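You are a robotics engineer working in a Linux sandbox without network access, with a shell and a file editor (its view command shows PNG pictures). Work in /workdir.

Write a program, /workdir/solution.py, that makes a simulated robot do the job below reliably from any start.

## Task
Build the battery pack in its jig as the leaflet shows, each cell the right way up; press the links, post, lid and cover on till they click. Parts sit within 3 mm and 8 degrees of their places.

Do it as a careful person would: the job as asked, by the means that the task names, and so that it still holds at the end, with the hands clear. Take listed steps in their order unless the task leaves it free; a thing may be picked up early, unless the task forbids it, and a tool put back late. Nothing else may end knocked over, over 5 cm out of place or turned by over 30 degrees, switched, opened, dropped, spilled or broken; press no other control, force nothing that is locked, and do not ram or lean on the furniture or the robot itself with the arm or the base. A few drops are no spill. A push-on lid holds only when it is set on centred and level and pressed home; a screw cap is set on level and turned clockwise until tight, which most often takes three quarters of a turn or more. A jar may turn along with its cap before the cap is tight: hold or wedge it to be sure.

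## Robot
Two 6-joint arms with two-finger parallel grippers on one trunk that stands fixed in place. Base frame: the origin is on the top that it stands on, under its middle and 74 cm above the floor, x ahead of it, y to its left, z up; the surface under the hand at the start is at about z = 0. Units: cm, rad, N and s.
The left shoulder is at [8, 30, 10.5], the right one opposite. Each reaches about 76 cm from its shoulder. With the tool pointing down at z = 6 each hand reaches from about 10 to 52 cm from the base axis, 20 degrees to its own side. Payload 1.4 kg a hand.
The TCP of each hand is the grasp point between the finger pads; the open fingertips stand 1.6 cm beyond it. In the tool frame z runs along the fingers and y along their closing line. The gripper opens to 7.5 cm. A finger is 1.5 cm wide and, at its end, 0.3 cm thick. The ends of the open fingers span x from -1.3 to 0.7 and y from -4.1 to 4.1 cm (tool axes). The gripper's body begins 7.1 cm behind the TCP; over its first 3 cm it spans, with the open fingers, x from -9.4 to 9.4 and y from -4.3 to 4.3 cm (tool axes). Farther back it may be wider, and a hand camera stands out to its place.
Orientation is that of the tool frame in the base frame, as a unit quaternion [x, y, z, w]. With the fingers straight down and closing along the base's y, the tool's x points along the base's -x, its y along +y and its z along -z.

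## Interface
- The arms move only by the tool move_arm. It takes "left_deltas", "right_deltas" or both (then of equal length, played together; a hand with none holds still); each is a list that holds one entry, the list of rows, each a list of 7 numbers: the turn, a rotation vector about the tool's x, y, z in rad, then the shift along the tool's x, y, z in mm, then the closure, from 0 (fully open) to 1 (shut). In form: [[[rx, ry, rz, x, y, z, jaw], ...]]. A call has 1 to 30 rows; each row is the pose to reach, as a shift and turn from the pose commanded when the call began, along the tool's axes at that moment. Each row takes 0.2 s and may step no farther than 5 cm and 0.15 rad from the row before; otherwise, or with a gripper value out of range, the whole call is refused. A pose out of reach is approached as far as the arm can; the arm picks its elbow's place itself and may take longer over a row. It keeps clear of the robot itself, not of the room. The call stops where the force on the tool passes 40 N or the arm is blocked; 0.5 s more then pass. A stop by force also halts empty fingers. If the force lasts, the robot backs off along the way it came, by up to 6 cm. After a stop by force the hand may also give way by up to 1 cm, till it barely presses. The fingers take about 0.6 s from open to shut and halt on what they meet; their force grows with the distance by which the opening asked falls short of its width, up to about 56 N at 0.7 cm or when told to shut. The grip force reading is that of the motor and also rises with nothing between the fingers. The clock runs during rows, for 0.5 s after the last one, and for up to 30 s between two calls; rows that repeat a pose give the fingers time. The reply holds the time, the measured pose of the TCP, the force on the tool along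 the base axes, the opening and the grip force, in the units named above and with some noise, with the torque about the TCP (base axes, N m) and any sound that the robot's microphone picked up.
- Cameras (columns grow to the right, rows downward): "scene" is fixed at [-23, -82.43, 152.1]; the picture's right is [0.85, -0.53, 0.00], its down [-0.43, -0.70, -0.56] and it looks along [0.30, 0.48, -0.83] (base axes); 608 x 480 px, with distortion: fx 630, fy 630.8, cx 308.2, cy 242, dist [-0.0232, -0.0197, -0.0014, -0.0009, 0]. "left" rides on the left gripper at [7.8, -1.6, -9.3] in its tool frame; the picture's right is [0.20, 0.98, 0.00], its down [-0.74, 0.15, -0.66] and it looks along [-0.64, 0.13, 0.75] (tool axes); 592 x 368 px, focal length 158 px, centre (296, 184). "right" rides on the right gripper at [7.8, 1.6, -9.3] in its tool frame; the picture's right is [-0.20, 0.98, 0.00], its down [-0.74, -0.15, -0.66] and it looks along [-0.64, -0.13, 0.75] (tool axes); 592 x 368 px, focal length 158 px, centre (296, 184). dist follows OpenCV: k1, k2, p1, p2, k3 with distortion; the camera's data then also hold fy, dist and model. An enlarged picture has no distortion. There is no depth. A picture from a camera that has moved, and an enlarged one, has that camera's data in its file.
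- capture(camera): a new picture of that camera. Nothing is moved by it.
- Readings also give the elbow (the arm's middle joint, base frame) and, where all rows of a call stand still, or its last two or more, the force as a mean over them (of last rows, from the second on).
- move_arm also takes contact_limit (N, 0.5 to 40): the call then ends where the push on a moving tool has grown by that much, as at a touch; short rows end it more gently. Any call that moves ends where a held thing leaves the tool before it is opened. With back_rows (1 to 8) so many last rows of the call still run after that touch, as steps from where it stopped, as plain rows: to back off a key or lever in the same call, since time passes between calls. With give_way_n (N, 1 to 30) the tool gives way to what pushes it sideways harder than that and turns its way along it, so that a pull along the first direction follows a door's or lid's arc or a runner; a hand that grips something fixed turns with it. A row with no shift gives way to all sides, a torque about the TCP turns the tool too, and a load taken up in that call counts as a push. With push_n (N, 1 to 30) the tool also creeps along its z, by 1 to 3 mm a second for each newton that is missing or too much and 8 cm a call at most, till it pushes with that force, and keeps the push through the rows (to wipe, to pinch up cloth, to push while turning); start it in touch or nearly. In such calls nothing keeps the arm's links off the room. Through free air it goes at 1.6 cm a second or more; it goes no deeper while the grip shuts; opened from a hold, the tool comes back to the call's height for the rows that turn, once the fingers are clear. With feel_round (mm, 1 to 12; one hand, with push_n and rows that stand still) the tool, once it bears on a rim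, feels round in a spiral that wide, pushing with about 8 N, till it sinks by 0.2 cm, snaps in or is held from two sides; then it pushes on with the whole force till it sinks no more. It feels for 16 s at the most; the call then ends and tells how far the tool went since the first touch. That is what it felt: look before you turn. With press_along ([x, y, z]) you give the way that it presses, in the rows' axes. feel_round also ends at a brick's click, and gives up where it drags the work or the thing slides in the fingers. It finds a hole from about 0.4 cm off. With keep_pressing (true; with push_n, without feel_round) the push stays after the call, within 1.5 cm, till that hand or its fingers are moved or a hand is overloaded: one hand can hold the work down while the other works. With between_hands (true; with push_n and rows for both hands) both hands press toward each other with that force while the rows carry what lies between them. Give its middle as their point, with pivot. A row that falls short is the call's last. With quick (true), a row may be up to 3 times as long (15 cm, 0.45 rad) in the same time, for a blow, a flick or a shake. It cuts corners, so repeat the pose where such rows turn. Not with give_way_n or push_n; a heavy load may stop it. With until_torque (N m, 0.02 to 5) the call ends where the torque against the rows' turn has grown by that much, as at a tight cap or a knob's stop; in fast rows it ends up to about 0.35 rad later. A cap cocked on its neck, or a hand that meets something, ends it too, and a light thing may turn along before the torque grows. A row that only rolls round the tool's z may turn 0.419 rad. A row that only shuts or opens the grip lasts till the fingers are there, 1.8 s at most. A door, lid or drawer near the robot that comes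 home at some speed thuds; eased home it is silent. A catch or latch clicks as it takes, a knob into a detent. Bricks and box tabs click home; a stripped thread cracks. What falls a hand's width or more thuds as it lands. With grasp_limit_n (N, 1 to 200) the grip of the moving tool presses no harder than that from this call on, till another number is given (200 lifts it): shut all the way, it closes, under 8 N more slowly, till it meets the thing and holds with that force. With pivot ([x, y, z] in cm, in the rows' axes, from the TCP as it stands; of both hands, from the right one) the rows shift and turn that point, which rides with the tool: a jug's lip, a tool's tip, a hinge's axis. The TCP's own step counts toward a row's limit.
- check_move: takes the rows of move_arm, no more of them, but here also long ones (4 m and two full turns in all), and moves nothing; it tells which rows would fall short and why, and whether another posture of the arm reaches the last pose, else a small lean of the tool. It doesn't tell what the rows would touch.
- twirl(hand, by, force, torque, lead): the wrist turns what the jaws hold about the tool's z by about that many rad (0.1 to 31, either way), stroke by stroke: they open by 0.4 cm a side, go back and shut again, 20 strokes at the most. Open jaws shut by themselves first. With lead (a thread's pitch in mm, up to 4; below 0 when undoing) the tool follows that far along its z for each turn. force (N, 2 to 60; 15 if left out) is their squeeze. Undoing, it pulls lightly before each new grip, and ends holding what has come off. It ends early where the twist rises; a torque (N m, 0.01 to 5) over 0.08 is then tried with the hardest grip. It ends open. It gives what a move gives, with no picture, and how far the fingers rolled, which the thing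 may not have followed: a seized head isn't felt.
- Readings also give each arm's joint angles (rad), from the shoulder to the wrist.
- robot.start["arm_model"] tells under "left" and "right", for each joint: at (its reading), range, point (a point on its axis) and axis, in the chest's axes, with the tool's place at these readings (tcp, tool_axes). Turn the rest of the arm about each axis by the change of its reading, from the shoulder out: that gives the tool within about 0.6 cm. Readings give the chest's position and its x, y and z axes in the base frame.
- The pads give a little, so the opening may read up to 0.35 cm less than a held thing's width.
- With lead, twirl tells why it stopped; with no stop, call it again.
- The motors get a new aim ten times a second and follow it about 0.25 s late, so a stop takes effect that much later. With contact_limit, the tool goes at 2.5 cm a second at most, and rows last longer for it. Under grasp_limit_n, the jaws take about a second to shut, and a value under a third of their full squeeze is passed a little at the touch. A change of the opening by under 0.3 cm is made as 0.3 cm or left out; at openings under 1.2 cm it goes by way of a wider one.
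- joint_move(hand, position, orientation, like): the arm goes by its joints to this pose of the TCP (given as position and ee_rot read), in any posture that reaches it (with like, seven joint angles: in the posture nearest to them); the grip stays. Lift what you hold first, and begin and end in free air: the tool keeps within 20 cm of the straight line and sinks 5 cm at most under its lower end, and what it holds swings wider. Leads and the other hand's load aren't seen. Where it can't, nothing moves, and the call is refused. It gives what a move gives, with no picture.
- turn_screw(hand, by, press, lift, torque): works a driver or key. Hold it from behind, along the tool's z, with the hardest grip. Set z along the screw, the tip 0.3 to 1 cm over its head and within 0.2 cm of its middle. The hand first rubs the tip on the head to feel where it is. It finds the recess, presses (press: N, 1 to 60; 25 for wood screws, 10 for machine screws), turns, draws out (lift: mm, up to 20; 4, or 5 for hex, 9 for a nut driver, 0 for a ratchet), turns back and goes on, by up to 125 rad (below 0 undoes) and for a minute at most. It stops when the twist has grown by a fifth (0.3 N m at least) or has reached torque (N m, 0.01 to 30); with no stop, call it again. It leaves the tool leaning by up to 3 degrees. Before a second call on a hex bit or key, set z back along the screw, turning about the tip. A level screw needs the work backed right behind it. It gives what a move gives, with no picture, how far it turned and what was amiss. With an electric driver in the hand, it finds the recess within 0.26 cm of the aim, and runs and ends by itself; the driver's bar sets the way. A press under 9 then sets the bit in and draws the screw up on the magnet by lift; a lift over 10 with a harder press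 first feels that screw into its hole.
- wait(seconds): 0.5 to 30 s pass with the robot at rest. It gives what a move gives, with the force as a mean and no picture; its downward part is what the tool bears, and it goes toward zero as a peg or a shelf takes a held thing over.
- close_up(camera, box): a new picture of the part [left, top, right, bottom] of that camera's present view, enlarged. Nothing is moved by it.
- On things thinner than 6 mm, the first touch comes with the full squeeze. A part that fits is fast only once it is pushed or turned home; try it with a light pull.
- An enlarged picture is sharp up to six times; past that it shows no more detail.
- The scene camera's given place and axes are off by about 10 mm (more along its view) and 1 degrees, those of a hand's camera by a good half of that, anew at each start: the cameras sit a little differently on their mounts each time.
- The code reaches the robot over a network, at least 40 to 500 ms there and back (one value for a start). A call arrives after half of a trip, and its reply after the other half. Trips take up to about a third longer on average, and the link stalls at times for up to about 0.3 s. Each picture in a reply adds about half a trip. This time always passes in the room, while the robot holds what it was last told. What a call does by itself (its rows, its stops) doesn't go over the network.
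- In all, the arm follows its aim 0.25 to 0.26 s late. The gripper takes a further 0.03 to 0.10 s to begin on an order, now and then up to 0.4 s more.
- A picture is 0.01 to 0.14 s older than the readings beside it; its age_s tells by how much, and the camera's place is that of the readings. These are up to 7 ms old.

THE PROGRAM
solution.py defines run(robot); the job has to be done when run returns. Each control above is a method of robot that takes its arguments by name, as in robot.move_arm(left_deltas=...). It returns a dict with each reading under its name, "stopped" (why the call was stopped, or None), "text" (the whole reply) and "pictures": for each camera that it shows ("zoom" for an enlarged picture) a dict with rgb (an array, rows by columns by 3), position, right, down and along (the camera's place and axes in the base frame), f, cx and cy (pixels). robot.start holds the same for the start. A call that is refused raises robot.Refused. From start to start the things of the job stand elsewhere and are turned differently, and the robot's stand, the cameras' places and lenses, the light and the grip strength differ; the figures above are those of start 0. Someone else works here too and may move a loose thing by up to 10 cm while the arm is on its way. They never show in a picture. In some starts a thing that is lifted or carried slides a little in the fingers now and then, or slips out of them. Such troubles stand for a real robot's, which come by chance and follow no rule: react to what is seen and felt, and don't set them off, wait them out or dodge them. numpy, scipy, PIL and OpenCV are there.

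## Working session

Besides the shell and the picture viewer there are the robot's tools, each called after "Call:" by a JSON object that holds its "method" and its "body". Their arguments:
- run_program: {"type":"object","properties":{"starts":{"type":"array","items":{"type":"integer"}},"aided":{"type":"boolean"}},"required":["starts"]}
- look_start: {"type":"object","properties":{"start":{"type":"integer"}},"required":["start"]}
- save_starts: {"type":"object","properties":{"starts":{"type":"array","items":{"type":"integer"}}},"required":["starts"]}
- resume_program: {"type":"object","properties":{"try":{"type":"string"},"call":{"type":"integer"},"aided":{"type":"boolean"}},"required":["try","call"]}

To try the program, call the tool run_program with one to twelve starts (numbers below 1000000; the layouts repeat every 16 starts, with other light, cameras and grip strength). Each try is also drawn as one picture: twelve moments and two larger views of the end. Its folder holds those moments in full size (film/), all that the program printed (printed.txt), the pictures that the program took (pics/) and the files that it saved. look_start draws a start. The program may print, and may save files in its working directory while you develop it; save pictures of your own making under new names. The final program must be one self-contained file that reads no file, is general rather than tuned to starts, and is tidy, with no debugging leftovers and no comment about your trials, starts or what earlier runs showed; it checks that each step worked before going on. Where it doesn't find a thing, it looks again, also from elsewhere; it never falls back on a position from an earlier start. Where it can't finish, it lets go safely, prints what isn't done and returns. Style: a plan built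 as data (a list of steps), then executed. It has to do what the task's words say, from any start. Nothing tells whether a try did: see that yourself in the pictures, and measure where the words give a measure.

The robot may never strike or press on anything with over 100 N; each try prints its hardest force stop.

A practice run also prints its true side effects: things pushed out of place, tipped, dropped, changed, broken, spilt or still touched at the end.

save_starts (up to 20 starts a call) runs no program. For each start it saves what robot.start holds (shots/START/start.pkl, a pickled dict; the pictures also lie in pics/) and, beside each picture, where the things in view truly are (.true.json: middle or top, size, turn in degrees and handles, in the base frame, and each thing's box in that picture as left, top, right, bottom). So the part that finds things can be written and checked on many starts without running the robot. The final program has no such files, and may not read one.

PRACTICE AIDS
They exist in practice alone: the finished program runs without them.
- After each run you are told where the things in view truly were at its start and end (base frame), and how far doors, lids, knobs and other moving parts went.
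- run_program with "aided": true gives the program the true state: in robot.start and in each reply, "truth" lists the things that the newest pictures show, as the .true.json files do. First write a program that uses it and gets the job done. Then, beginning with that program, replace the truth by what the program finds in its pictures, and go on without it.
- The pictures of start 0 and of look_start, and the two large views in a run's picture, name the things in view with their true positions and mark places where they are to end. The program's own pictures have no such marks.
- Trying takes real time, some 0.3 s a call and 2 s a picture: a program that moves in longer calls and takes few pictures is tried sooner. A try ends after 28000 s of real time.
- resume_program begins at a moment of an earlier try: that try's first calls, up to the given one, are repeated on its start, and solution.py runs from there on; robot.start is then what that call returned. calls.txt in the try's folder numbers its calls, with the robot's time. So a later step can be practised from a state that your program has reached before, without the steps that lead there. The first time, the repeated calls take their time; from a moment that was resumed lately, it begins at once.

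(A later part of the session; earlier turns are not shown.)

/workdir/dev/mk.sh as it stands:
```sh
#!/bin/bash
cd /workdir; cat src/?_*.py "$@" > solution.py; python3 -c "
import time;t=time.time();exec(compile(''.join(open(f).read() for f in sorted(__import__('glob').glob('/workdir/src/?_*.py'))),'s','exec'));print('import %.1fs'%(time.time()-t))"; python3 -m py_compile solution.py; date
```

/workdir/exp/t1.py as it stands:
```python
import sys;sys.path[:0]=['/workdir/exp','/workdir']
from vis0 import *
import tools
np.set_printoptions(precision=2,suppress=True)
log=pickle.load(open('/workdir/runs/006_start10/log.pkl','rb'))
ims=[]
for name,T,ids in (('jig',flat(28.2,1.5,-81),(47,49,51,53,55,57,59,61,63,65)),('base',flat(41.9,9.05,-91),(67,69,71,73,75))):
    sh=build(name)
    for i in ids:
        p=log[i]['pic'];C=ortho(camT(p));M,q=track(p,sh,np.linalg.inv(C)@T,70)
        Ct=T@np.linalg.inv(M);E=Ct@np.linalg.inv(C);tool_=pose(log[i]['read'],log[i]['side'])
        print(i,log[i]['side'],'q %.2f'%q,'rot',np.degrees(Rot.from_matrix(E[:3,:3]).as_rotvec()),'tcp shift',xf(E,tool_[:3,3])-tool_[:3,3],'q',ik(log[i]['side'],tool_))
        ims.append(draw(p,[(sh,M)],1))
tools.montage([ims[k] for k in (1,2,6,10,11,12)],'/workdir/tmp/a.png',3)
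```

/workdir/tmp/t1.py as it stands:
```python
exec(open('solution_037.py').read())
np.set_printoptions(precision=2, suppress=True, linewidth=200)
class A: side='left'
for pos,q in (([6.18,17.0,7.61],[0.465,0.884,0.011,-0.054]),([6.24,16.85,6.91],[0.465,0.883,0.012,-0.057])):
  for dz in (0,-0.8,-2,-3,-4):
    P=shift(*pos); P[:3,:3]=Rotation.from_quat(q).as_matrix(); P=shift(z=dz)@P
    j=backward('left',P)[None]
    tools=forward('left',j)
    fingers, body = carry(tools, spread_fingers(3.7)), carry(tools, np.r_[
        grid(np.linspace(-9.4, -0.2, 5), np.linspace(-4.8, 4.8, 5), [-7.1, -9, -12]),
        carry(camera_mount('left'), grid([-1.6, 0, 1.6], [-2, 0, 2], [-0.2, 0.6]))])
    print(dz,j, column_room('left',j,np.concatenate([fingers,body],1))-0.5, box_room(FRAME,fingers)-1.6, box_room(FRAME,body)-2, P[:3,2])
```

Call:
{"method": "run_program", "body": {"starts": [1623,1639,1617,1619,1620,1612,1613,1614,1615,1616,1624,1625], "aided": true}}

```text
start 1623: the program ran to its end; ended at 1087 s after 649 calls; force stops 0; side effects: none; picture: runs/041_start1623/film.png
truly, at the start (base frame, cm): pack base middle [41.9, 8.7, 2.7], turned -55.0 degrees; green cell middle [13.4, 30.1, 2.2], turned 162.0 degrees; green cell middle [26.4, 26.6, 2.5], turned -81.0 degrees; green cell middle [6.7, 17.6, 2.2], turned 137.0 degrees; green cell middle [27.1, 22.4, 2.5], turned -81.0 degrees; green cell middle [26.0, 10.9, 2.6], turned 150.0 degrees; green cell middle [30.5, 35.7, 2.5], turned -81.0 degrees; green cell middle [31.8, 27.4, 2.5], turned -81.0 degrees; green cell middle [31.1, 31.6, 2.5], turned -81.0 degrees; green cell middle [40.8, 22.1, 2.2], turned 37.0 degrees; green cell middle [33.1, 19.1, 2.5], turned -81.0 degrees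; heat sensor middle [45.2, -10.9, 2.4], turned -81.0 degrees; cell link middle [33.3, -24.6, 0.5], turned 18.0 degrees; cell link middle [12.3, -13.8, 0.5], turned 178.0 degrees; cell link middle [29.8, -13.0, 0.5], turned -68.0 degrees; cell link middle [10.7, -1.7, 0.5], turned -101.0 degrees
truly, at the end (base frame, cm): pack base middle [28.0, 2.0, 3.1], turned -81.0 degrees; green cell middle [27.6, -4.0, 2.9], turned -168.0 degrees; cell link middle [27.4, -2.6, 5.5], turned 98.0 degrees; terminal post middle [27.2, 6.9, 7.3], turned -80.0 degrees; pack lid middle [28.0, 1.6, 4.6], turned -81.0 degrees; contact cover middle [27.2, 6.9, 8.8], turned -81.0 degrees; hammer case middle [21.0, 52.6, 4.1], turned -81.0 degrees; motor sleeve middle [16.6, 61.5, 4.1], turned -81.0 degrees; cam spring middle [24.2, 67.7, 0.9], turned -81.0 degrees; vane rotor middle [32.4, 70.1, 4.4], turned -81.0 degrees; hammer cage middle [15.1, 70.9, 2.2], turned -81.0 degrees

start 1639: the program ran to its end; ended at 1315 s after 713 calls; force stops 0; side effects: none; picture: runs/041_start1639/film.png
truly, at the start (base frame, cm): pack base middle [41.9, 8.7, 2.7], turned -55.0 degrees; green cell middle [13.4, 30.1, 2.2], turned 162.0 degrees; green cell middle [26.4, 26.6, 2.5], turned -81.0 degrees; green cell middle [6.7, 17.6, 2.2], turned 137.0 degrees; green cell middle [27.1, 22.4, 2.5], turned -81.0 degrees; green cell middle [26.0, 10.9, 2.6], turned 150.0 degrees; green cell middle [30.5, 35.7, 2.5], turned -81.0 degrees; green cell middle [31.8, 27.4, 2.5], turned -81.0 degrees; green cell middle [31.1, 31.6, 2.5], turned -81.0 degrees; green cell middle [40.8, 22.1, 2.2], turned 37.0 degrees; green cell middle [33.1, 19.1, 2.5], turned -81.0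 degrees; heat sensor middle [45.2, -10.9, 2.4], turned -81.0 degrees; cell link middle [33.3, -24.6, 0.5], turned 18.0 degrees; cell link middle [12.3, -13.8, 0.5], turned 178.0 degrees; cell link middle [29.8, -13.0, 0.5], turned -68.0 degrees; cell link middle [10.7, -1.7, 0.5], turned -101.0 degrees
truly, at the end (base frame, cm): pack base middle [28.0, 2.0, 3.1], turned -81.0 degrees; cell link middle [27.4, -2.6, 5.5], turned 99.0 degrees; terminal post middle [27.2, 6.9, 7.3], turned -80.0 degrees; pack lid middle [28.1, 1.6, 4.6], turned -81.0 degrees; contact cover middle [27.2, 6.9, 8.8], turned -81.0 degrees; hammer case middle [21.0, 52.6, 4.1], turned -81.0 degrees; motor sleeve middle [16.6, 61.5, 4.1], turned -81.0 degrees; drive anvil middle [33.3, 64.1, 4.3], turned 9.0 degrees; cam spring middle [24.2, 67.7, 0.9], turned -81.0 degrees; vane rotor middle [32.4, 70.1, 4.4], turned -81.0 degrees; new rotor middle [37.0, -77.0, 6.3], turned -81.0 degrees
plus-up cell 4: the arm fell short

start 1617: the program ran to its end; ended at 1074 s after 674 calls; force stops 0; side effects: none; picture: runs/041_start1617/film.png
truly, at the start (base frame, cm): pack base middle [38.0, 5.0, 2.7], turned -95.0 degrees; green cell middle [14.3, 44.5, 2.2], turned -134.0 degrees; green cell middle [26.4, 26.6, 2.5], turned -81.0 degrees; green cell middle [14.3, 26.4, 2.2], turned 175.0 degrees; green cell middle [27.1, 22.4, 2.5], turned -81.0 degrees; green cell middle [27.7, 18.3, 2.5], turned -81.0 degrees; green cell middle [30.5, 35.7, 2.5], turned -81.0 degrees; green cell middle [31.8, 27.4, 2.5], turned -81.0 degrees; green cell middle [31.2, 31.6, 2.5], turned -84.0 degrees; green cell middle [32.4, 23.3, 2.5], turned -81.0 degrees; green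 cell middle [33.1, 19.1, 2.5], turned -81.0 degrees; heat sensor middle [45.2, -10.9, 2.4], turned -81.0 degrees; cell link middle [16.5, -5.1, 0.5], turned 133.0 degrees; cell link middle [20.1, -18.3, 0.5], turned 36.0 degrees; cell link middle [23.8, -25.2, 0.5], turned 114.0 degrees; cell link middle [45.6, 0.7, 0.5], turned -116.0 degrees
truly, at the end (base frame, cm): pack base middle [28.0, 2.0, 3.1], turned -81.0 degrees; green cell middle [29.8, -0.9, 2.9], turned 55.0 degrees; green cell middle [26.4, 4.0, 2.9], turned 158.0 degrees; green cell middle [28.5, 7.1, 2.9], turned -73.0 degrees; green cell middle [29.0, 4.5, 2.9], turned 174.0 degrees; green cell middle [26.0, 6.7, 2.9], turned -40.0 degrees; green cell middle [27.2, -1.3, 2.9], turned -171.0 degrees; green cell middle [26.8, 1.4, 2.9], turned -176.0 degrees; green cell middle [29.4, 1.8, 2.9], turned 175.0 degrees; heat sensor middle [28.3, 0.3, 3.7], turned -59.0 degrees; cell link middle [26.6, 2.7, 5.5], turned 99.0 degrees; cell link middle [29.1, 3.1, 5.5], turned 99.0 degrees; cell link middle [27.4, -2.6, 5.5], turned -81.0 degrees; terminal post middle [27.2, 6.9, 7.3], turned -81.0 degrees; pack lid middle [28.1, 1.6, 4.6], turned -81.0 degrees; contact cover middle [27.2, 6.9, 8.8], turned 99.0 degrees
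link 1: the fingers missed the link

start 1619: the program ran to its end; ended at 1038 s after 660 calls; force stops 0; side effects: none; picture: runs/041_start1619/film.png
truly, at the start (base frame, cm): pack base middle [38.9, 12.5, 2.7], turned -7.0 degrees; green cell middle [30.3, 41.6, 2.2], turned 3.0 degrees; green cell middle [26.4, 26.6, 2.5], turned -81.0 degrees; green cell middle [14.1, 24.3, 2.2], turned 128.0 degrees; green cell middle [27.1, 22.4, 2.5], turned -81.0 degrees; green cell middle [27.7, 18.3, 2.5], turned -81.0 degrees; green cell middle [30.5, 35.7, 2.5], turned -81.0 degrees; green cell middle [31.8, 27.4, 2.5], turned -81.0 degrees; green cell middle [31.1, 31.6, 2.5], turned -81.0 degrees; green cell middle [43.4, 24.0, 2.2], turned -164.0 degrees; green cell middle [33.1, 19.1, 2.5], turned -81.0 degrees; heat sensor middle [45.2, -10.9, 2.4], turned -81.0 degrees; cell link middle [33.1, -18.4, 0.5], turned -21.0 degrees; cell link middle [15.4, -20.6, 0.5], turned -172.0 degrees; cell link middle [22.1, -11.9, 0.5], turned 173.0 degrees; cell link middle [54.2, -26.6, 0.5], turned 98.0 degrees
truly, at the end (base frame, cm): pack base middle [28.0, 1.9, 3.1], turned -81.0 degrees; terminal post middle [27.3, 6.9, 7.3], turned -81.0 degrees; pack lid middle [28.1, 1.6, 4.6], turned -81.0 degrees; contact cover middle [27.3, 6.9, 8.8], turned -82.0 degrees; hammer case middle [21.0, 52.6, 4.1], turned -81.0 degrees; vane rotor middle [32.4, 70.1, 4.4], turned -81.0 degrees

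start 1620: the program ran to its end; ended at 1193 s after 688 calls; force stops 0; side effects: none; picture: runs/041_start1620/film.png
truly, at the start (base frame, cm): pack base middle [42.7, -3.8, 2.7], turned -99.0 degrees; green cell middle [11.1, 12.7, 2.2], turned 26.0 degrees; green cell middle [26.4, 16.6, 2.5], turned -81.0 degrees; green cell middle [10.1, 19.3, 2.2], turned 153.0 degrees; green cell middle [27.1, 12.4, 2.5], turned -81.0 degrees; green cell middle [27.7, 8.3, 2.5], turned -81.0 degrees; green cell middle [30.5, 25.7, 2.5], turned -81.0 degrees; green cell middle [31.8, 17.4, 2.5], turned -81.0 degrees; green cell middle [31.1, 21.6, 2.5], turned -81.0 degrees; green cell middle [32.4, 13.3, 2.5], turned -81.0 degrees; green cell middle [33.1, 9.1, 2.5], turned -81.0 degrees; heat sensor middle [45.2, -20.9, 2.4], turned -81.0 degrees; cell link middle [10.0, -11.7, 0.5], turned 116.0 degrees; cell link middle [32.8, -42.9, 0.5], turned -78.0 degrees; cell link middle [38.3, -28.4, 0.5], turned 70.0 degrees; cell link middle [16.2, -22.1, 0.5], turned -153.0 degrees
truly, at the end (base frame, cm): pack base middle [28.0, -8.0, 3.1], turned -81.0 degrees; terminal post middle [27.3, -3.1, 7.3], turned -82.0 degrees; pack lid middle [28.1, -8.4, 4.6], turned -81.0 degrees; contact cover middle [27.3, -3.1, 8.8], turned 98.0 degrees; hammer case middle [21.0, 42.6, 4.1], turned -81.0 degrees; motor sleeve middle [16.6, 51.5, 4.1], turned -81.0 degrees; hammer pin middle [34.8, 45.0, 1.7], turned -81.0 degrees; hammer pin middle [34.2, 48.7, 1.7], turned -81.0 degrees; drive anvil middle [33.3, 54.1, 4.3], turned 9.0 degrees; cam spring middle [24.2, 57.7, 0.9], turned -81.0 degrees; vane rotor middle [32.4, 60.1, 4.4], turned -81.0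 degrees; hammer cage middle [15.1, 60.9, 2.2], turned -81.0 degrees
lid: the fingers met something on their way to the lid
lid: stopped in row 5 (right hand): the held thing left the tool; the commanded pose is now the measured one

start 1612: the program ran to its end; ended at 1279 s after 636 calls; force stops 0; side effects: none; picture: runs/041_start1612/film.png
truly, at the start (base frame, cm): pack base middle [47.8, -24.6, 2.7], turned 105.0 degrees; green cell middle [14.4, -8.0, 2.2], turned -161.0 degrees; green cell middle [31.4, -8.4, 2.5], turned -81.0 degrees; green cell middle [30.8, -4.3, 2.5], turned -81.0 degrees; green cell middle [32.1, -12.6, 2.5], turned -81.0 degrees; green cell middle [24.2, -22.5, 2.2], turned -17.0 degrees; green cell middle [35.5, 0.7, 2.5], turned -81.0 degrees; green cell middle [48.0, -5.7, 2.2], turned -124.0 degrees; green cell middle [36.1, -3.4, 2.5], turned -81.0 degrees; green cell middle [48.1, -13.0, 2.2], turned -16.0 degrees; green cell middle [38.1, -15.9, 2.5], turned -81.0 degrees; heat sensor middle [50.2, -45.9, 2.4], turned -81.0 degrees; cell link middle [19.6, -44.0, 0.5], turned -138.0 degrees; cell link middle [45.5, -49.6, 0.5], turned -11.0 degrees; cell link middle [59.2, -56.7, 0.5], turned 131.0 degrees; cell link middle [35.3, -49.2, 0.5], turned -11.0 degrees
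truly, at the end (base frame, cm): pack base middle [33.1, -33.1, 3.1], turned -81.0 degrees; terminal post middle [32.3, -28.2, 7.3], turned -82.0 degrees; pack lid middle [33.1, -33.5, 4.6], turned -81.0 degrees; contact cover middle [32.3, -28.2, 8.8], turned -81.0 degrees; hammer cage middle [20.1, 35.9, 2.2], turned -81.0 degrees; cam spring middle [29.2, 32.7, 0.9], turned -81.0 degrees; vane rotor middle [37.4, 35.1, 4.4], turned -81.0 degrees; motor sleeve middle [21.6, 26.5, 4.1], turned -81.0 degrees; drive anvil middle [38.3, 29.1, 4.3], turned 9.0 degrees; bronze end plate middle [23.4, 59.7, 0.6], turned -81.0 degrees; hammer pin middle [39.2, 23.7, 1.7], turned -81.0 degrees; hammer pin middle [39.8, 20.0, 1.7], turned -81.0 degrees; alloy end plate middle [22.4, 69.1, 0.6], turned -81.0 degrees; leaflet middle [57.2, 53.4, 13.3], turned -81.0 degrees; leaflet middle [67.1, -30.5, 13.3], turned -81.0 degrees
terminal post: the fingers missed the post

start 1613: the program ran to its end; ended at 875 s after 623 calls; force stops 0; side effects: none; picture: runs/041_start1613/film.png
truly, at the start (base frame, cm): pack base middle [44.0, -22.7, 2.7], turned 2.0 degrees; green cell middle [17.7, 4.5, 2.2], turned 34.0 degrees; green cell middle [31.4, -8.4, 2.5], turned -81.0 degrees; green cell middle [30.8, -4.3, 2.5], turned -81.0 degrees; green cell middle [32.1, -12.6, 2.5], turned -81.0 degrees; green cell middle [32.7, -16.7, 2.5], turned -81.0 degrees; green cell middle [35.5, 0.7, 2.5], turned -81.0 degrees; green cell middle [44.0, -11.1, 2.2], turned 102.0 degrees; green cell middle [36.1, -3.4, 2.5], turned -81.0 degrees; green cell middle [37.4, -11.7, 2.5], turned -81.0 degrees; green cell middle [38.1, -15.9, 2.5], turned -81.0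 degrees; heat sensor middle [50.2, -45.9, 2.4], turned -81.0 degrees; cell link middle [40.5, -56.8, 0.5], turned 20.0 degrees; cell link middle [32.1, -58.2, 0.5], turned 46.0 degrees; cell link middle [48.8, -61.9, 0.5], turned -57.0 degrees; cell link middle [42.3, -66.6, 0.5], turned 95.0 degrees
truly, at the end (base frame, cm): pack base middle [33.1, -33.1, 3.1], turned -81.0 degrees; terminal post middle [32.3, -28.1, 7.3], turned -81.0 degrees; pack lid middle [33.1, -33.5, 4.6], turned -81.0 degrees; contact cover middle [32.3, -28.1, 8.8], turned 99.0 degrees; hammer cage middle [20.1, 35.9, 2.2], turned -81.0 degrees; cam spring middle [29.2, 32.7, 0.9], turned -81.0 degrees; vane rotor middle [37.4, 35.1, 4.4], turned -81.0 degrees; motor sleeve middle [21.6, 26.5, 4.1], turned -81.0 degrees; drive anvil middle [38.3, 29.1, 4.3], turned 9.0 degrees; bronze end plate middle [23.4, 59.7, 0.6], turned -81.0 degrees; hammer case middle [26.0, 17.6, 4.1], turned -81.0 degrees; hammer pin middle [39.2, 23.7, 1.7], turned -81.0 degrees; hammer pin middle [39.8, 20.0, 1.7], turned -81.0 degrees; alloy end plate middle [22.4, 69.1, 0.6], turned -81.0 degrees; leaflet middle [57.2, 53.4, 13.3], turned -81.0 degrees; leaflet middle [66.6, -29.3, 13.3], turned -81.0 degrees
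lid: the base does not show clearly
lid: the base does not show clearly

start 1614: the program ran to its end; ended at 1128 s after 630 calls; force stops 0; side effects: none; picture: runs/041_start1614/film.png
truly, at the start (base frame, cm): pack base middle [41.3, 5.1, 2.7], turned -95.0 degrees; green cell middle [15.1, 21.6, 2.2], turned -57.0 degrees; green cell middle [26.4, 21.6, 2.5], turned -81.0 degrees; green cell middle [25.8, 25.7, 2.5], turned -81.0 degrees; green cell middle [27.1, 17.4, 2.5], turned -81.0 degrees; green cell middle [27.7, 13.3, 2.5], turned -81.0 degrees; green cell middle [30.5, 30.7, 2.5], turned -81.0 degrees; green cell middle [31.8, 22.4, 2.5], turned -81.0 degrees; green cell middle [31.1, 26.6, 2.5], turned -81.0 degrees; green cell middle [40.9, 24.2, 2.2], turned -9.0 degrees; green cell middle [33.1, 14.1, 2.5], turned -81.0 degrees; heat sensor middle [45.2, -15.9, 2.4], turned -81.0 degrees; cell link middle [20.2, -42.9, 0.5], turned 164.0 degrees; cell link middle [38.0, -8.5, 0.5], turned 135.0 degrees; cell link middle [26.7, -23.5, 0.5], turned 86.0 degrees; cell link middle [39.1, -16.2, 0.5], turned 17.0 degrees
truly, at the end (base frame, cm): pack base middle [28.0, -3.0, 3.1], turned -81.0 degrees; green cell middle [29.0, -0.5, 2.9], turned -153.0 degrees; green cell middle [30.2, -8.5, 2.9], turned -80.0 degrees; green cell middle [27.2, -6.3, 2.9], turned 162.0 degrees; green cell middle [26.0, 1.7, 2.9], turned -97.0 degrees; green cell middle [26.4, -0.9, 2.9], turned 97.0 degrees; green cell middle [26.8, -3.6, 2.9], turned -159.0 degrees; green cell middle [28.5, 2.1, 2.9], turned 44.0 degrees; cell link middle [26.6, -2.3, 5.5], turned -81.0 degrees; cell link middle [27.4, -7.6, 5.5], turned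 99.0 degrees; terminal post middle [27.2, 1.9, 7.3], turned -81.0 degrees; pack lid middle [28.1, -3.4, 4.6], turned -81.0 degrees; contact cover middle [27.2, 1.9, 8.8], turned -81.0 degrees; hammer case middle [21.0, 47.6, 4.1], turned -81.0 degrees; motor sleeve middle [16.6, 56.5, 4.1], turned -81.0 degrees; new rotor middle [37.0, -82.0, 6.3], turned -81.0 degrees

start 1615: the program ran to its end; ended at 1144 s after 655 calls; force stops 0; side effects: none; picture: runs/041_start1615/film.png
truly, at the start (base frame, cm): pack base middle [38.7, 3.4, 2.7], turned -55.0 degrees; green cell middle [25.1, 29.9, 2.5], turned -81.0 degrees; green cell middle [26.4, 21.6, 2.5], turned -81.0 degrees; green cell middle [25.8, 25.7, 2.5], turned -81.0 degrees; green cell middle [27.1, 17.4, 2.5], turned -81.0 degrees; green cell middle [21.0, 4.8, 2.2], turned 64.0 degrees; green cell middle [30.5, 30.7, 2.5], turned -81.0 degrees; green cell middle [42.7, 23.8, 2.2], turned -112.0 degrees; green cell middle [31.1, 26.6, 2.5], turned -81.0 degrees; green cell middle [38.6, 18.2, 2.2], turned 156.0 degrees; green cell middle [33.1, 14.1, 2.5], turned -81.0 degrees; heat sensor middle [45.2, -15.9, 2.4], turned -81.0 degrees; cell link middle [17.7, -14.7, 0.5], turned 86.0 degrees; cell link middle [29.7, -40.6, 0.5], turned 41.0 degrees; cell link middle [37.3, -37.1, 0.5], turned 25.0 degrees; cell link middle [19.3, -8.2, 0.5], turned 172.0 degrees
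truly, at the end (base frame, cm): pack base middle [28.0, -3.0, 3.1], turned -81.0 degrees; green cell middle [30.2, -8.5, 2.9], turned 108.0 degrees; terminal post middle [27.2, 1.9, 7.3], turned -81.0 degrees; pack lid middle [28.1, -3.4, 4.6], turned -81.0 degrees; contact cover middle [27.2, 1.9, 8.8], turned 100.0 degrees; hammer case middle [21.0, 47.6, 4.1], turned -81.0 degrees; hammer pin middle [34.8, 50.0, 1.7], turned -81.0 degrees; drive anvil middle [33.3, 59.1, 4.3], turned 9.0 degrees; cam spring middle [24.2, 62.7, 0.9], turned -81.0 degrees; vane rotor middle [32.4, 65.1, 4.4], turned -81.0 degrees; hammer cage middle [15.1, 65.9, 2.2], turned -81.0 degrees; new rotor middle [37.0, -82.0, 6.3], turned -81.0 degrees

start 1616: the program ran to its end; ended at 1072 s after 648 calls; force stops 0; side effects: none; picture: runs/041_start1616/film.png
truly, at the start (base frame, cm): pack base middle [14.8, 12.1, 2.7], turned 91.0 degrees; green cell middle [14.8, 28.5, 2.2], turned -84.0 degrees; green cell middle [26.4, 26.6, 2.5], turned -81.0 degrees; green cell middle [19.0, 31.4, 2.2], turned 161.0 degrees; green cell middle [27.1, 22.4, 2.5], turned -81.0 degrees; green cell middle [38.9, 6.1, 2.2], turned 60.0 degrees; green cell middle [30.5, 35.7, 2.5], turned -81.0 degrees; green cell middle [31.8, 27.4, 2.5], turned -81.0 degrees; green cell middle [31.1, 31.6, 2.5], turned -81.0 degrees; green cell middle [32.4, 23.3, 2.5], turned -81.0 degrees; green cell middle [33.1, 19.1, 2.5], turned -81.0 degrees; heat sensor middle [45.2, -10.9, 2.4], turned -81.0 degrees; cell link middle [24.5, -25.7, 0.5], turned 130.0 degrees; cell link middle [13.3, -9.1, 0.5], turned -148.0 degrees; cell link middle [15.1, -1.8, 0.5], turned 29.0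 degrees; cell link middle [47.0, -29.9, 0.5], turned -103.0 degrees
truly, at the end (base frame, cm): pack base middle [28.0, 2.0, 3.1], turned -81.0 degrees; green cell middle [27.7, -4.0, 2.9], turned -43.0 degrees; green cell middle [27.2, -1.3, 2.9], turned 96.0 degrees; cell link middle [27.4, -2.6, 5.5], turned 100.0 degrees; terminal post middle [27.2, 6.9, 7.3], turned -81.0 degrees; pack lid middle [28.1, 1.6, 4.6], turned -81.0 degrees; contact cover middle [27.2, 6.9, 8.8], turned -81.0 degrees; hammer case middle [21.0, 52.6, 4.1], turned -81.0 degrees; motor sleeve middle [16.6, 61.5, 4.1], turned -81.0 degrees; hammer cage middle [15.1, 70.9, 2.2], turned -81.0 degrees; new rotor middle [37.0, -77.0, 6.3], turned -81.0 degrees

start 1624: the program ran to its end; ended at 956 s after 663 calls; force stops 0; side effects: none; picture: runs/041_start1624/film.png
truly, at the start (base frame, cm): pack base middle [45.5, -27.3, 2.7], turned -54.0 degrees; green cell middle [17.1, -13.8, 2.2], turned 19.0 degrees; green cell middle [31.4, -8.4, 2.5], turned -81.0 degrees; green cell middle [30.8, -4.3, 2.5], turned -81.0 degrees; green cell middle [32.1, -12.6, 2.5], turned -81.0 degrees; green cell middle [18.3, -19.4, 2.2], turned -125.0 degrees; green cell middle [35.5, 0.7, 2.5], turned -81.0 degrees; green cell middle [36.8, -7.6, 2.5], turned -81.0 degrees; green cell middle [36.1, -3.4, 2.5], turned -81.0 degrees; green cell middle [46.0, -14.8, 2.2], turned 132.0 degrees; green cell middle [38.1, -15.9, 2.5], turned -81.0 degrees; heat sensor middle [50.2, -45.9, 2.4], turned -81.0 degrees; cell link middle [51.4, -41.1, 0.5], turned 148.0 degrees; cell link middle [47.6, -73.1, 0.5], turned -154.0 degrees; cell link middle [43.0, -53.8,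 0.5], turned 104.0 degrees; cell link middle [33.1, -49.9, 0.5], turned -103.0 degrees
truly, at the end (base frame, cm): pack base middle [33.0, -33.1, 3.1], turned -81.0 degrees; green cell middle [31.0, -28.4, 2.9], turned 29.0 degrees; green cell middle [33.5, -27.9, 2.9], turned -70.0 degrees; green cell middle [32.2, -36.3, 2.9], turned 88.0 degrees; green cell middle [31.7, -33.7, 2.9], turned 125.0 degrees; green cell middle [31.4, -31.0, 2.9], turned -153.0 degrees; cell link middle [32.4, -37.7, 5.5], turned -82.0 degrees; cell link middle [31.6, -32.4, 5.5], turned -81.0 degrees; cell link middle [34.1, -32.0, 5.5], turned -81.0 degrees; terminal post middle [32.2, -28.2, 7.3], turned -82.0 degrees; pack lid middle [33.1, -33.5, 4.6], turned -81.0 degrees; contact cover middle [32.2, -28.2, 8.8], turned 99.0 degrees; hammer cage middle [20.1, 35.9, 2.2], turned -81.0 degrees; cam spring middle [29.2, 32.7, 0.9], turned -81.0 degrees; vane rotor middle [37.4, 35.1, 4.4], turned -81.0 degrees; motor sleeve middle [21.6, 26.5, 4.1], turned -81.0 degrees

start 1625: the program ran to its end; ended at 898 s after 605 calls; force stops 0; side effects: none; picture: runs/041_start1625/film.png
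truly, at the start (base frame, cm): pack base middle [47.2, -12.4, 2.7], turned -82.0 degrees; green cell middle [38.8, 6.9, 2.2], turned -177.0 degrees; green cell middle [31.4, -8.4, 2.5], turned -81.0 degrees; green cell middle [21.1, -15.4, 2.2], turned 93.0 degrees; green cell middle [32.1, -12.6, 2.5], turned -81.0 degrees; green cell middle [43.2, -27.4, 2.2], turned -148.0 degrees; green cell middle [35.5, 0.7, 2.5], turned -81.0 degrees; green cell middle [36.8, -7.6, 2.5], turned -81.0 degrees; green cell middle [36.1, -3.4, 2.5], turned -81.0 degrees; green cell middle [37.4, -11.7, 2.5], turned -81.0 degrees; green cell middle [38.1, -15.9, 2.5], turned -81.0 degrees; heat sensor middle [50.2, -45.9, 2.4], turned -81.0 degrees; cell link middle [46.7, -34.3, 0.5], turned -29.0 degrees; cell link middle [24.8, -46.5, 0.5], turned 83.0 degrees; cell link middle [38.5, -70.9, 0.5], turned 15.0 degrees; cell link middle [43.3, -46.5, 0.5], turned -92.0 degrees
truly, at the end (base frame, cm): pack base middle [33.0, -33.1, 3.1], turned -81.0 degrees; green cell middle [32.7, -39.1, 2.9], turned -47.0 degrees; terminal post middle [32.2, -28.2, 7.3], turned -81.0 degrees; pack lid middle [33.1, -33.5, 4.6], turned -81.0 degrees; contact cover middle [32.2, -28.2, 8.8], turned -81.0 degrees; hammer cage middle [20.1, 35.9, 2.2], turned -81.0 degrees; cam spring middle [29.2, 32.7, 0.9], turned -81.0 degrees; vane rotor middle [37.4, 35.1, 4.4], turned -81.0 degrees; motor sleeve middle [21.6, 26.5, 4.1], turned -81.0 degrees; drive anvil middle [38.3, 29.1, 4.3], turned 9.0 degrees; bronze end plate middle [23.4, 59.7, 0.6], turned -81.0 degrees; hammer case middle [26.0, 17.6, 4.1], turned -81.0 degrees; hammer pin middle [39.2, 23.7, 1.7], turned -81.0 degrees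; hammer pin middle [39.8, 20.0, 1.7], turned -81.0 degrees; alloy end plate middle [22.4, 69.1, 0.6], turned -81.0 degrees; leaflet middle [57.2, 53.4, 13.3], turned -81.0 degrees
```

```bash
cd /workdir; cp -r src src_041; cat dev/chk.py; python3 dev/chk.py runs/041_*; grep -n "TEXT" runs/041_start1639/out.txt | grep -o "^[0-9]*\|left_position[^/]*/[^/]*\|left hand out[^/]*"; grep -n "NEXT_MOVE" runs/041_start1639/out.txt | sed -n 9,22p | cut -c1-170; grep -n " M .* base \| M .* link\|TROUBLE\|NEXT_MOVE" runs/041_start1613/out.txt | tail -32 | cut -c1-170
```

```text
"""chk.py RUN... : last logged truth of all parts against their seats"""
import sys,re,math,numpy as np
HOLES=[((c-2)*2.7,r*1.3) for c in range(5) for r in (1,-1)]
PLUS=[h for n,h in enumerate(HOLES) if n%4 in (1,2)]
SEATS=[('green cell',h,2.9,0 if h in PLUS else 180) for h in HOLES]+[('cell link',f,5.5,0) for f in [(-1.35,1.3),(-1.35,-1.3),(4.05,1.3),(4.05,-1.3)]]+[('heat sensor',(1.35,0),3.7,0),('terminal post',(-5.4,0),7.3,0),('pack lid',(0,0),4.6,0),('contact cover',(-5.4,0),8.8,0)]
for run in sys.argv[1:]:
    rows=[[(m[0].strip(),np.array(eval(m[1])),m[2],m[3]) for m in re.findall(r'(?:^\S+ \S+ |\|)([^\[|]+)(\[[^\]]*\]) y(\S+) t([^|\s]+)',l)] for l in open(run+'/truth.txt')]
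    base=[t for r in rows for t in r if t[0]=='pack base'][-1];a=math.radians(float(base[2]));R=np.array([[math.cos(a),-math.sin(a)],[math.sin(a),math.cos(a)]]);o=base[1][:2]+R@[0.375,0]
    bad=[];worst=0
    for name,h,z,tilt in SEATS:
        p=np.r_[o+R@h,z];c=[t for r in rows for t in r if t[0]==name and np.linalg.norm(t[1][:2]-p[:2])<1.0]
        if not c:
            if name not in ('terminal post','pack lid','contact cover'): bad.append(name+' unseen')
            continue
        t=c[-1];d=np.linalg.norm(t[1]-p);worst=max(worst,d)
        if d>.25 or abs(float(t[3])-tilt)>4: bad.append('%s d%.2f z%.1f t%s'%(name,d,t[1][2],t[3]))
    print(run[-12:],'base',base[1],base[2],base[3],'worst %.2f'%worst,bad or 'ALL OK')
41_start1612 base [ 33.1 -33.1   3.1] -81.0 0 worst 0.11 ALL OK
41_start1613 base [ 33.1 -33.1   3.1] -81.0 0 worst 0.09 ALL OK
41_start1614 base [28.  -3.   3.1] -81.0 0 worst 0.10 ALL OK
41_start1615 base [28.  -3.   3.1] -81.0 0 worst 0.10 ALL OK
41_start1616 base [28.   2.   3.1] -81.0 0 worst 0.12 ALL OK
41_start1617 base [28.   2.   3.1] -81.0 0 worst 0.12 ALL OK
41_start1619 base [28.   1.9  3.1] -81.0 0 worst 0.13 ALL OK
41_start1620 base [28.  -8.   3.1] -81.0 0 worst 0.13 ALL OK
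41_start1623 base [28.   2.   3.1] -81.0 0 worst 0.11 ALL OK
41_start1624 base [ 33.  -33.1   3.1] -81.0 0 worst 0.10 ALL OK
41_start1625 base [ 33.  -33.1   3.1] -81.0 0 worst 0.13 ALL OK
41_start1639 base [28.   2.   3.1] -81.0 0 worst 0.15 ALL OK
290
left_position: [5.94, 17.3, 7.23] / left_ee_rot: [0.516, 0.855, -0.038, 0.039] 
left hand out of reach, approached as far as the arm can: row 2 (row 2: the arm would meet the robot's body; short by 0.9 cm and 0.0 rad) 
239:NEXT_MOVE left cell (41.99 21.24 -0.01 y-0.5 t0.1) w2.2 tool [42.06 21.43  4.67] tilt 12  drop 0.00 final False cpu 2.2/62
253:NEXT_MOVE left cell (41.91 21.34 2.93 y-110.2 t0.4) w2.2 tool [26.6   1.52  6.76] tilt 12 (26.72 1.36 0.64 y-84.7 t0.4) drop 1.45 final True cpu 0.3/65
274:NEXT_MOVE left cell (7.70 18.88 -0.00 y15.0 t0.0) w2.2 tool [ 7.66 18.98  4.69] tilt 6  drop 0.00 final False cpu 1.5/69
301:NEXT_MOVE left cell (7.65 18.83 -0.02 y15.0 t0.1) w2.2 tool [ 7.71 18.64  4.66] tilt 12  drop 0.00 final False cpu 10.5/86
320:NEXT_MOVE left cell (7.64 18.84 2.92 y-74.9 t0.3) w2.2 tool [16.58  0.49  4.63] tilt 13 (16.50 0.50 0.00 y0.0 t0.0) drop 0.00 final False cpu 10.5/101
336:NEXT_MOVE right cell (16.50 0.50 -0.00 y0.0 t0.0) w2.2 tool [16.34  0.37  4.68] tilt 12  drop 0.00 final False cpu 1.0/104
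350:NEXT_MOVE right cell (16.43 0.57 3.10 y39.8 t0.3) w2.2 tool [29.59 -1.29  6.7 ] tilt 12 (29.57 -1.12 0.66 y-84.7 t0.4) drop 1.45 final True cpu 0.3/107
371:NEXT_MOVE left cell (15.20 30.97 -0.00 y21.1 t0.1) w2.2 tool [15.63 31.23  4.57] tilt 30  drop 0.00 final False cpu 9.7/118
378:NEXT_MOVE left cell (15.11 30.96 0.00 y21.1 t0.0) w2.2 tool [15.94 31.46  4.51] tilt 36  drop 0.00 final False cpu 9.3/129
390:NEXT_MOVE left cell (15.62 31.06 2.82 y30.9 t1.4) w2.2 tool [17.14  8.25  4.41] tilt 36 (16.50 7.50 0.00 y0.0 t0.0) drop 0.00 final False cpu 8.9/139
398:NEXT_MOVE right cell (16.50 7.50 0.00 y50.0 t0.0) w2.2 tool [16.5  7.5  4.7] tilt 0  drop 0.00 final False cpu 0.7/140
412:NEXT_MOVE right cell (16.47 7.62 2.88 y-9.5 t0.4) w2.2 tool [27.24 -4.07  5.59] tilt 0 (27.24 -4.06 0.68 y-84.7 t0.4) drop 0.00 final True cpu 0.3/142
433:NEXT_MOVE left cell (34.13 18.79 4.57 y177.3 t180.0) w2.2 tool [34.08 18.7   4.96] tilt 6  drop 0.00 final False cpu 0.7/144
446:NEXT_MOVE left cell (34.21 18.88 7.73 y-122.3 t179.2) w2.2 tool [28.6   6.94  6.8 ] tilt 7 (28.79 6.95 4.97 y95.2 t179.7) drop 1.45 final True cpu 0.3/146
580:  M 190 r link e0.85 p0.72 OK (33.25 -35.52 6.62 y-80.3 t0.4) step [ 0.04  0.18  0.19 -0.47  0.07  0.3 ]
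593:  M 191 r base e0.87 p-0.14 -- (31.35 -31.90 0.29 y-80.6 t0.3) step [-0.09 -0.08 -0.06  1.21  0.12 -0.41]
594:  M 192 r link e0.94 p0.80 OK (33.32 -35.61 5.11 y-80.4 t0.6) step [0.41 0.41 0.08 0.28 0.14 2.16]
597:NEXT_MOVE right link (47.22 -60.24 0.00 y-56.7 t0.1) w1.6 tool [ 47.03 -59.96   1.94] tilt 20  drop 0.00 final False cpu 0.0/100
601:  M 193 r link e0.99 p0.90 OK (47.45 -60.48 0.22 y-56.6 t0.4) step [ 0.23 -0.27  0.09  3.3   0.57  2.14]
602:  M 194 r link e1.00 p0.90 OK (47.45 -60.48 0.22 y-56.6 t0.3) step [  0.16  -0.28 -23.86  -2.83  -3.78   2.17]
604:  M 195 r link e1.00 p0.88 OK (47.36 -60.42 0.07 y-56.6 t0.2) step [ 0.12 -0.   -0.02 -0.43  0.07  0.58]
605:  M 196 r link e0.19 p0.02 -- (47.82 -60.01 0.00 y-33.5 t0.0) step [-0.01  0.01 -3.06  0.82  0.21  0.02]
612:  M 197 r link e0.91 p0.82 OK (47.20 -60.11 3.38 y-56.2 t0.4) step [-0.06  0.06  0.25 -3.26  0.03 -0.58]
613:NEXT_MOVE right link (47.21 -60.12 3.37 y-56.2 t0.4) w1.6 tool [ 30.7  -35.8    6.87] tilt 20 (30.73 -36.02 4.90 y-80.5 t0.3) drop 0.00 final True cpu 0.0/102
615:  M 198 r base e0.62 p0.55 OK (31.30 -31.77 0.30 y-80.3 t0.4) step [-0.03 -0.    0.15 -0.3  -0.14 -0.12]
616:  M 199 r link e0.92 p0.65 OK (30.96 -36.04 6.63 y-80.8 t0.5) step [ 0.39  0.2  -0.   -0.54  0.1   0.33]
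629:  M 200 r base e0.86 p0.32 OK (31.30 -31.79 0.27 y-80.4 t0.5) step [-0.17  0.01  0.01 -0.11 -0.23 -0.33]
630:  M 201 r link e0.93 p0.69 OK (30.81 -36.05 5.17 y-80.4 t0.5) step [0.53 0.21 0.01 0.41 0.58 2.76]
633:NEXT_MOVE right post (14.74 -62.63 1.00 y67.1 t90.0) w2.6 tool [ 16.35 -58.85   1.96] tilt 45  drop 0.00 final False cpu 6.2/110
646:NEXT_MOVE right post (14.65 -62.62 4.16 y67.1 t90.2) w2.6 tool [ 21.49 -31.59   3.92] tilt 45 (21.50 -32.50 0.00 y90.0 t0.0) drop 0.00 final False cpu 6.5/119
654:NEXT_MOVE right post (21.50 -32.50 -0.00 y90.0 t0.0) w2.6 tool [ 21.5 -32.5   4.3] tilt 0  drop 0.00 final False cpu 0.0/120
668:NEXT_MOVE right post (21.49 -32.70 3.17 y89.6 t0.4) w2.6 tool [ 30.5  -26.54   9.06] tilt 0 (30.46 -26.47 4.91 y-80.4 t0.4) drop 0.00 final True cpu 0.0/122
670:  M 212 r base e0.81 p0.31 OK (31.31 -31.79 0.27 y-80.5 t0.4) step [-0.06 -0.09 -0.08  0.01 -0.18 -0.27]
683:  M 214 r base e0.68 p0.09 -- (31.32 -31.72 0.33 y-80.4 t0.4) step [-0.01 -0.01  0.02 -0.64 -0.02  0.41]
687:NEXT_MOVE right lid (30.69 -73.12 -0.01 y176.1 t0.1) w5.8 tool [ 26.53 -72.84   3.18] tilt 10  drop 0.00 final False cpu 0.0/124
700:NEXT_MOVE right lid (30.55 -72.92 2.57 y175.5 t1.3) w5.8 tool [ 32.07 -35.95   5.73] tilt 10 (31.34 -31.77 2.70 y-80.4 t0.3) drop 0.00 final True cpu 0.0/127
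702:  M 220 r base e0.00 p0.00 -- (31.33 -31.77 0.30 y-80.4 t0.3) step [ 0.  0. -0. -0.  0.  0.]
707:NEXT_MOVE right lid (31.24 -31.99 10.20 y-80.1 t0.8) w5.8 tool [ 32.07 -35.95   5.73] tilt 10 (31.34 -31.77 2.70 y-80.4 t0.3) drop 0.00 final True cpu 0.0/127
709:  M 222 r base e0.00 p0.00 -- (31.33 -31.77 0.30 y-80.4 t0.3) step [-0. -0. -0. -0. -0.  0.]
714:NEXT_MOVE right lid (31.51 -31.96 10.28 y-80.8 t0.6) w5.8 tool [18.16 -2.38  3.04] tilt 10 (14.50 -4.50 0.00 y30.0 t0.0) drop 0.00 final False cpu 1.8/130
722:NEXT_MOVE right lid (14.50 -4.50 -0.00 y30.0 t0.0) w5.8 tool [14.35 -4.59  3.18] tilt 10  drop 0.00 final False cpu 0.0/131
735:NEXT_MOVE right lid (14.50 -4.77 3.08 y29.9 t0.4) w5.8 tool [ 31.3  -31.52   5.76] tilt 10 (31.34 -31.77 2.70 y-80.5 t0.3) drop 0.00 final True cpu 0.0/133
737:  M 229 r base e0.86 p0.20 OK (31.30 -31.91 0.32 y-80.5 t0.4) step [-0.07 -0.2  -0.03  1.36 -0.5   0.18]
761:  M 231 r base e0.93 p0.23 OK (31.29 -31.73 0.31 y-80.4 t0.4) step [-0.04  0.05  0.08 -0.73 -0.25  0.03]
765:NEXT_MOVE right cover (16.07 -42.13 0.00 y35.3 t0.0) w3.1 tool [ 16.06 -42.13   2.3 ] tilt 0  drop 0.00 final False cpu 0.0/135
777:NEXT_MOVE right cover (16.02 -42.02 3.06 y34.8 t1.0) w3.1 tool [ 30.47 -26.44   9.65] tilt 1 (30.46 -26.45 7.57 y-80.4 t0.3) drop 0.00 final True cpu 0.0/138
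```

```bash
cd /workdir; sed -i 's/for pos,q in (.*):$/for pos,q in (([5.94,17.3,7.23],[0.516,0.855,-0.038,0.039]),):/' tmp/t1.py; python3 tmp/t1.py; sed -n 274,302p runs/041_start1639/out.txt | cut -c1-200; grep -n "TROUBLE in take" -B22 runs/041_start1620/out.txt | cut -c1-170 | head -60
```

```text
0 [[-1.47 -0.52  2.4   1.15  0.02  0.38]] [1.25] [0.32] [5.82] [ 0.03 -0.11 -0.99]
-0.8 [[-1.47 -0.51  2.43  1.12  0.02  0.38]] [0.88] [-0.05] [5.82] [ 0.03 -0.11 -0.99]
-2 [[-1.47 -0.51  2.48  1.06  0.02  0.38]] [0.49] [-0.27] [5.4] [ 0.03 -0.11 -0.99]
-3 [[-1.47 -0.5   2.51  1.02  0.02  0.38]] [0.31] [-0.45] [4.4] [ 0.03 -0.11 -0.99]
-4 [[-1.47 -0.49  2.55  0.97  0.02  0.38]] [0.08] [-0.63] [3.4] [ 0.03 -0.11 -0.99]
NEXT_MOVE left cell (7.70 18.88 -0.00 y15.0 t0.0) w2.2 tool [ 7.66 18.98  4.69] tilt 6  drop 0.00 final False cpu 1.5/69
  P l t343.6 n1 [26.63  1.42 12.9 ] off [-1.29 -0.54 -4.87] c F [-1.  1. -3.] g2.77 
  P l t347.4 n13 [ 7.64 18.95 11.59] off [-0.14 -0.3  -1.02] w F [ 2. -1.  2.] g2.77 
  P l t348.6 n1 [ 7.62 19.09 11.6 ] off [-0.1  -1.05 -0.13] c F [ 1. -0.  0.] g3.69 
  M 114 l rack e0.57 p-0.10 -- (30.62 26.81 0.02 y95.3 t0.1) step [-0.03  0.03 -0.09 -0.79  0.32 -0.04]
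  M 115 l cell e0.87 p0.70 OK (7.69 18.85 -0.15 y15.0 t0.0) step [-0.01 -0.02 -0.01 -0.15 -0.32 -1.5 ]
  M 116 l cell e0.03 p-0.77 -- (15.26 31.10 -0.00 y-12.4 t0.1) step [-0.   -0.    0.   -0.25  0.47  0.  ]
  M 117 l cell e0.01 p0.69 askew -- (9.44 30.45 9.39 y21.2 t139.6) step [-0.07  0.03 -0.   -0.52  0.42  0.11]
  M 118 l cell e0.02 p0.75 askew -- (10.36 30.92 10.23 y21.0 t139.2) step [-0.25  0.41  0.09 13.26 -1.11  0.23]
  M 119 l cell e0.02 p0.71 askew -- (11.23 31.64 6.57 y21.2 t142.5) step [-0.02  0.32  0.01  1.1  -0.69  0.27]
  M 120 l cell e0.04 p0.71 askew -- (11.66 32.04 6.95 y21.1 t142.5) step [ 0.36  0.04  0.05  6.62 -2.16  0.33]
  M 121 l cell e0.01 p0.67 askew -- (10.24 29.99 9.86 y17.2 t143.1) step [-0.03  0.06 -0.   -0.22  0.52  0.12]
  M 122 l cell e0.01 p0.67 askew -- (10.23 29.92 9.84 y17.1 t142.6) step [-0.07  0.49 -0.01 -0.34  0.61 -0.1 ]
VIEW missing cell cpu 4.5/74
  M 123 l cell e0.87 p0.69 OK (7.67 18.80 -0.08 y15.0 t0.1) step [-0.    0.05 -0.    0.12 -0.51 -0.66]
  P l t356.8 n2 [ 7.55 19.18  7.45] off [-0.65  2.69 -2.26] w F [ 0. -1.  2.] g3.69 
TEXT t: 358.1 / left_position: [5.94, 17.3, 7.23] / left_ee_rot: [0.516, 0.855, -0.038, 0.039] / left_ft_force: [-0.2, -0.7, 2.4] / left_torque: [0.02, -0.02, -0.02] / left_finger_gap: 3.69 / left_gri
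  P l t358.1 n4 [ 7.56 19.17  6.92] off [-0.54  2.53 22.46] w F [-0. -1.  2.] g3.69 
RECOVER 1
  P l t359.2 n1 [ 7.57 19.19  6.9 ] off [ 0.11  0.2  -0.2 ] c F [0. 0. 1.] g3.69 
  P l t360.3 n1 [ 7.67 19.08  9.75] off [ 1.05 -1.04 -1.52] w F [-2. -1. -0.] g3.69 
  P r t361.3 n1 [ 22.21 -40.63  17.03] off [-0.85  1.16 -0.99] c F [-2.  1. -1.] g1.37 
  P l t362.5 n1 [ 7.71 19.08  9.78] off [ 0.31  0.24 -3.23] c F [ 0. -1. -0.] g0.00 
  P l t367.3 n18 [24.7  30.25 12.45] off [ 0.21 -0.17 -2.43] w F [-2. -1. -0.] g0.00 
  M 124 l rack e0.83 p0.92 OK (30.35 26.96 0.01 y95.4 t0.4) step [ 0.39 -0.14  0.    0.92  2.92 -0.15]
  M 125 l cell e0.91 p0.77 OK (15.07 30.98 0.04 y-28.0 t0.1) step [-0.04  0.05  0.02  0.2  -0.48  0.4 ]
VIEW missing  cpu 1.0/75
NEXT_MOVE left cell (7.65 18.83 -0.02 y15.0 t0.1) w2.2 tool [ 7.71 18.64  4.66] tilt 12  drop 0.00 final False cpu 10.5/86
  P l t384.6 n19 [ 8.24 17.53 11.78] off [-0.01  1.29  0.13] w F [ 1. -2.  1.] g0.00 
```

```bash
cd /workdir; dev/mk.sh; diff solution_037.py solution.py; grep -n "open(\|truth\|pickle\|dbg" solution.py; wc solution.py; md5sum solution.py
```

```text
import 0.7s
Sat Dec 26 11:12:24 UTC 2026
430c430
<         count = 12 // len(self.twins) if abs(rest[Z, Z]) > 0.5 else 12
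---
>         count = math.ceil(12 / len(self.twins)) if abs(rest[Z, Z]) > 0.5 else 12
454c454
< CELL = Kind("cell", cell_shape(), ("green", "red"), count=10, rests=CELL_RESTS, twins=12, parks=2, grasps=(
---
> CELL = Kind("cell", cell_shape(), ("green", "red"), count=10, rests=CELL_RESTS, twins=36, parks=2, grasps=(
459c459
< SENSOR = Kind("sensor", sensor_shape(), ("white",), rests=(EYE, ON_SIDES[0]), twins=12, grasps=(
---
> SENSOR = Kind("sensor", sensor_shape(), ("white",), rests=(EYE, ON_SIDES[0]), twins=36, grasps=(
1290c1290
<         mast = length(SQUARES - np.mean([arm.axis() for arm in arms], 0) + [6, 0]) < 5.5
---
>         mast = length(SQUARES - np.mean([arm.axis() for arm in arms], 0) + [6, 0]) < 5.5 - 0.3 * daring
1362a1363
> MOST_FAILURES = 6
1421c1422,1423
<     """Chooses arms, grasps, stops and routes for the bench as it is known just now."""
---
>     """Chooses arms, grasps, stops and routes for the bench as it is known just now.
>     The more daring it is, the closer it comes to the robot and the less it opens the fingers."""
1424c1426,1427
<         self.arms, self.relief, self.failures, self.slack = arms, relief, failures, 0.15 * daring
---
>         self.arms, self.relief, self.failures = arms, relief, failures
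>         self.slack, self.opening = 0.12 * daring, OPEN_TO_TAKE - 0.15 * daring
1452c1455
<         costs[some] = (np.where(clear, 0, np.inf)
---
>         costs[some] = (np.where(clear & (failed < MOST_FAILURES), 0, np.inf)
1462c1465
<     def hold_costs(self, holds, kind, poses, openings=(OPEN_TO_TAKE,), lift=RETREAT):
---
>     def hold_costs(self, holds, twins, poses, openings=None, lift=RETREAT):
1464c1467
<         costs, tools = [], []
---
>         costs, tools, openings = [], [], openings or [self.opening]
1467c1470
<             options = poses[:, None, None] @ kind.twins[:, None] @ np.array([grasp.pose for grasp in chosen])
---
>             options = poses[:, None, None] @ twins[:, None] @ np.array([grasp.pose for grasp in chosen])
1496c1499
<         costs, tools = self.hold_costs([(arm, grasp)], arm.held.kind, stops)
---
>         costs, tools = self.hold_costs([(arm, grasp)], arm.held.kind.twins, stops)
1512a1516
>         twins, few_twins = kind.twins, kind.twins[::3 if kind.round else 1]
1519c1523
<             taking, take_tools = self.hold_costs(holds, kind, places)
---
>             taking, take_tools = self.hold_costs(holds, twins, places)
1522,1523c1526,1527
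<         ends = [self.hold_costs(holds, kind, shift(z=[drop]) @ goal.pose, (0, OPEN_TO_LEAVE), max(lift - drop, RETREAT))
<                 for drop in goal.drops]
---
>         ends = [self.hold_costs(holds, twins, shift(z=[drop]) @ goal.pose, (0, OPEN_TO_LEAVE),
>                                 max(lift - drop, RETREAT)) for drop in goal.drops]
1530c1534
<                 stopping = np.concatenate([self.hold_costs(holds, kind, group)[0] for group in groups])
---
>                 stopping = np.concatenate([self.hold_costs(holds, few_twins, group)[0] for group in groups])
1586c1590
< ATTEMPTS, MOST_DARING = 24, 5
---
> ATTEMPTS, MOST_DARING = 40, 5
1696c1700
<         opening = grasp.width + OPEN_TO_TAKE
---
>         opening = grasp.width + self.planner().opening
1843,1844c1847,1848
<         """With no way in sight, dares closer to the unknown; then also starts over with the parts."""
<         self.daring += 1
---
>         """With no way in sight, tries again with more daring; then also starts over with the parts."""
>         self.failures, self.daring = [], self.daring + 1
1870c1874
<             seated = alike(step.kind, thing.place(), holder.place() @ step.seat, 0.27, 0.3)
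---
>             seated = alike(step.kind, thing.place(), holder.place() @ step.seat, 0.14, 0.3)
 1965 11761 97850 solution.py
6f6ba1dc033fae07b82526ff46bafce2  solution.py
```

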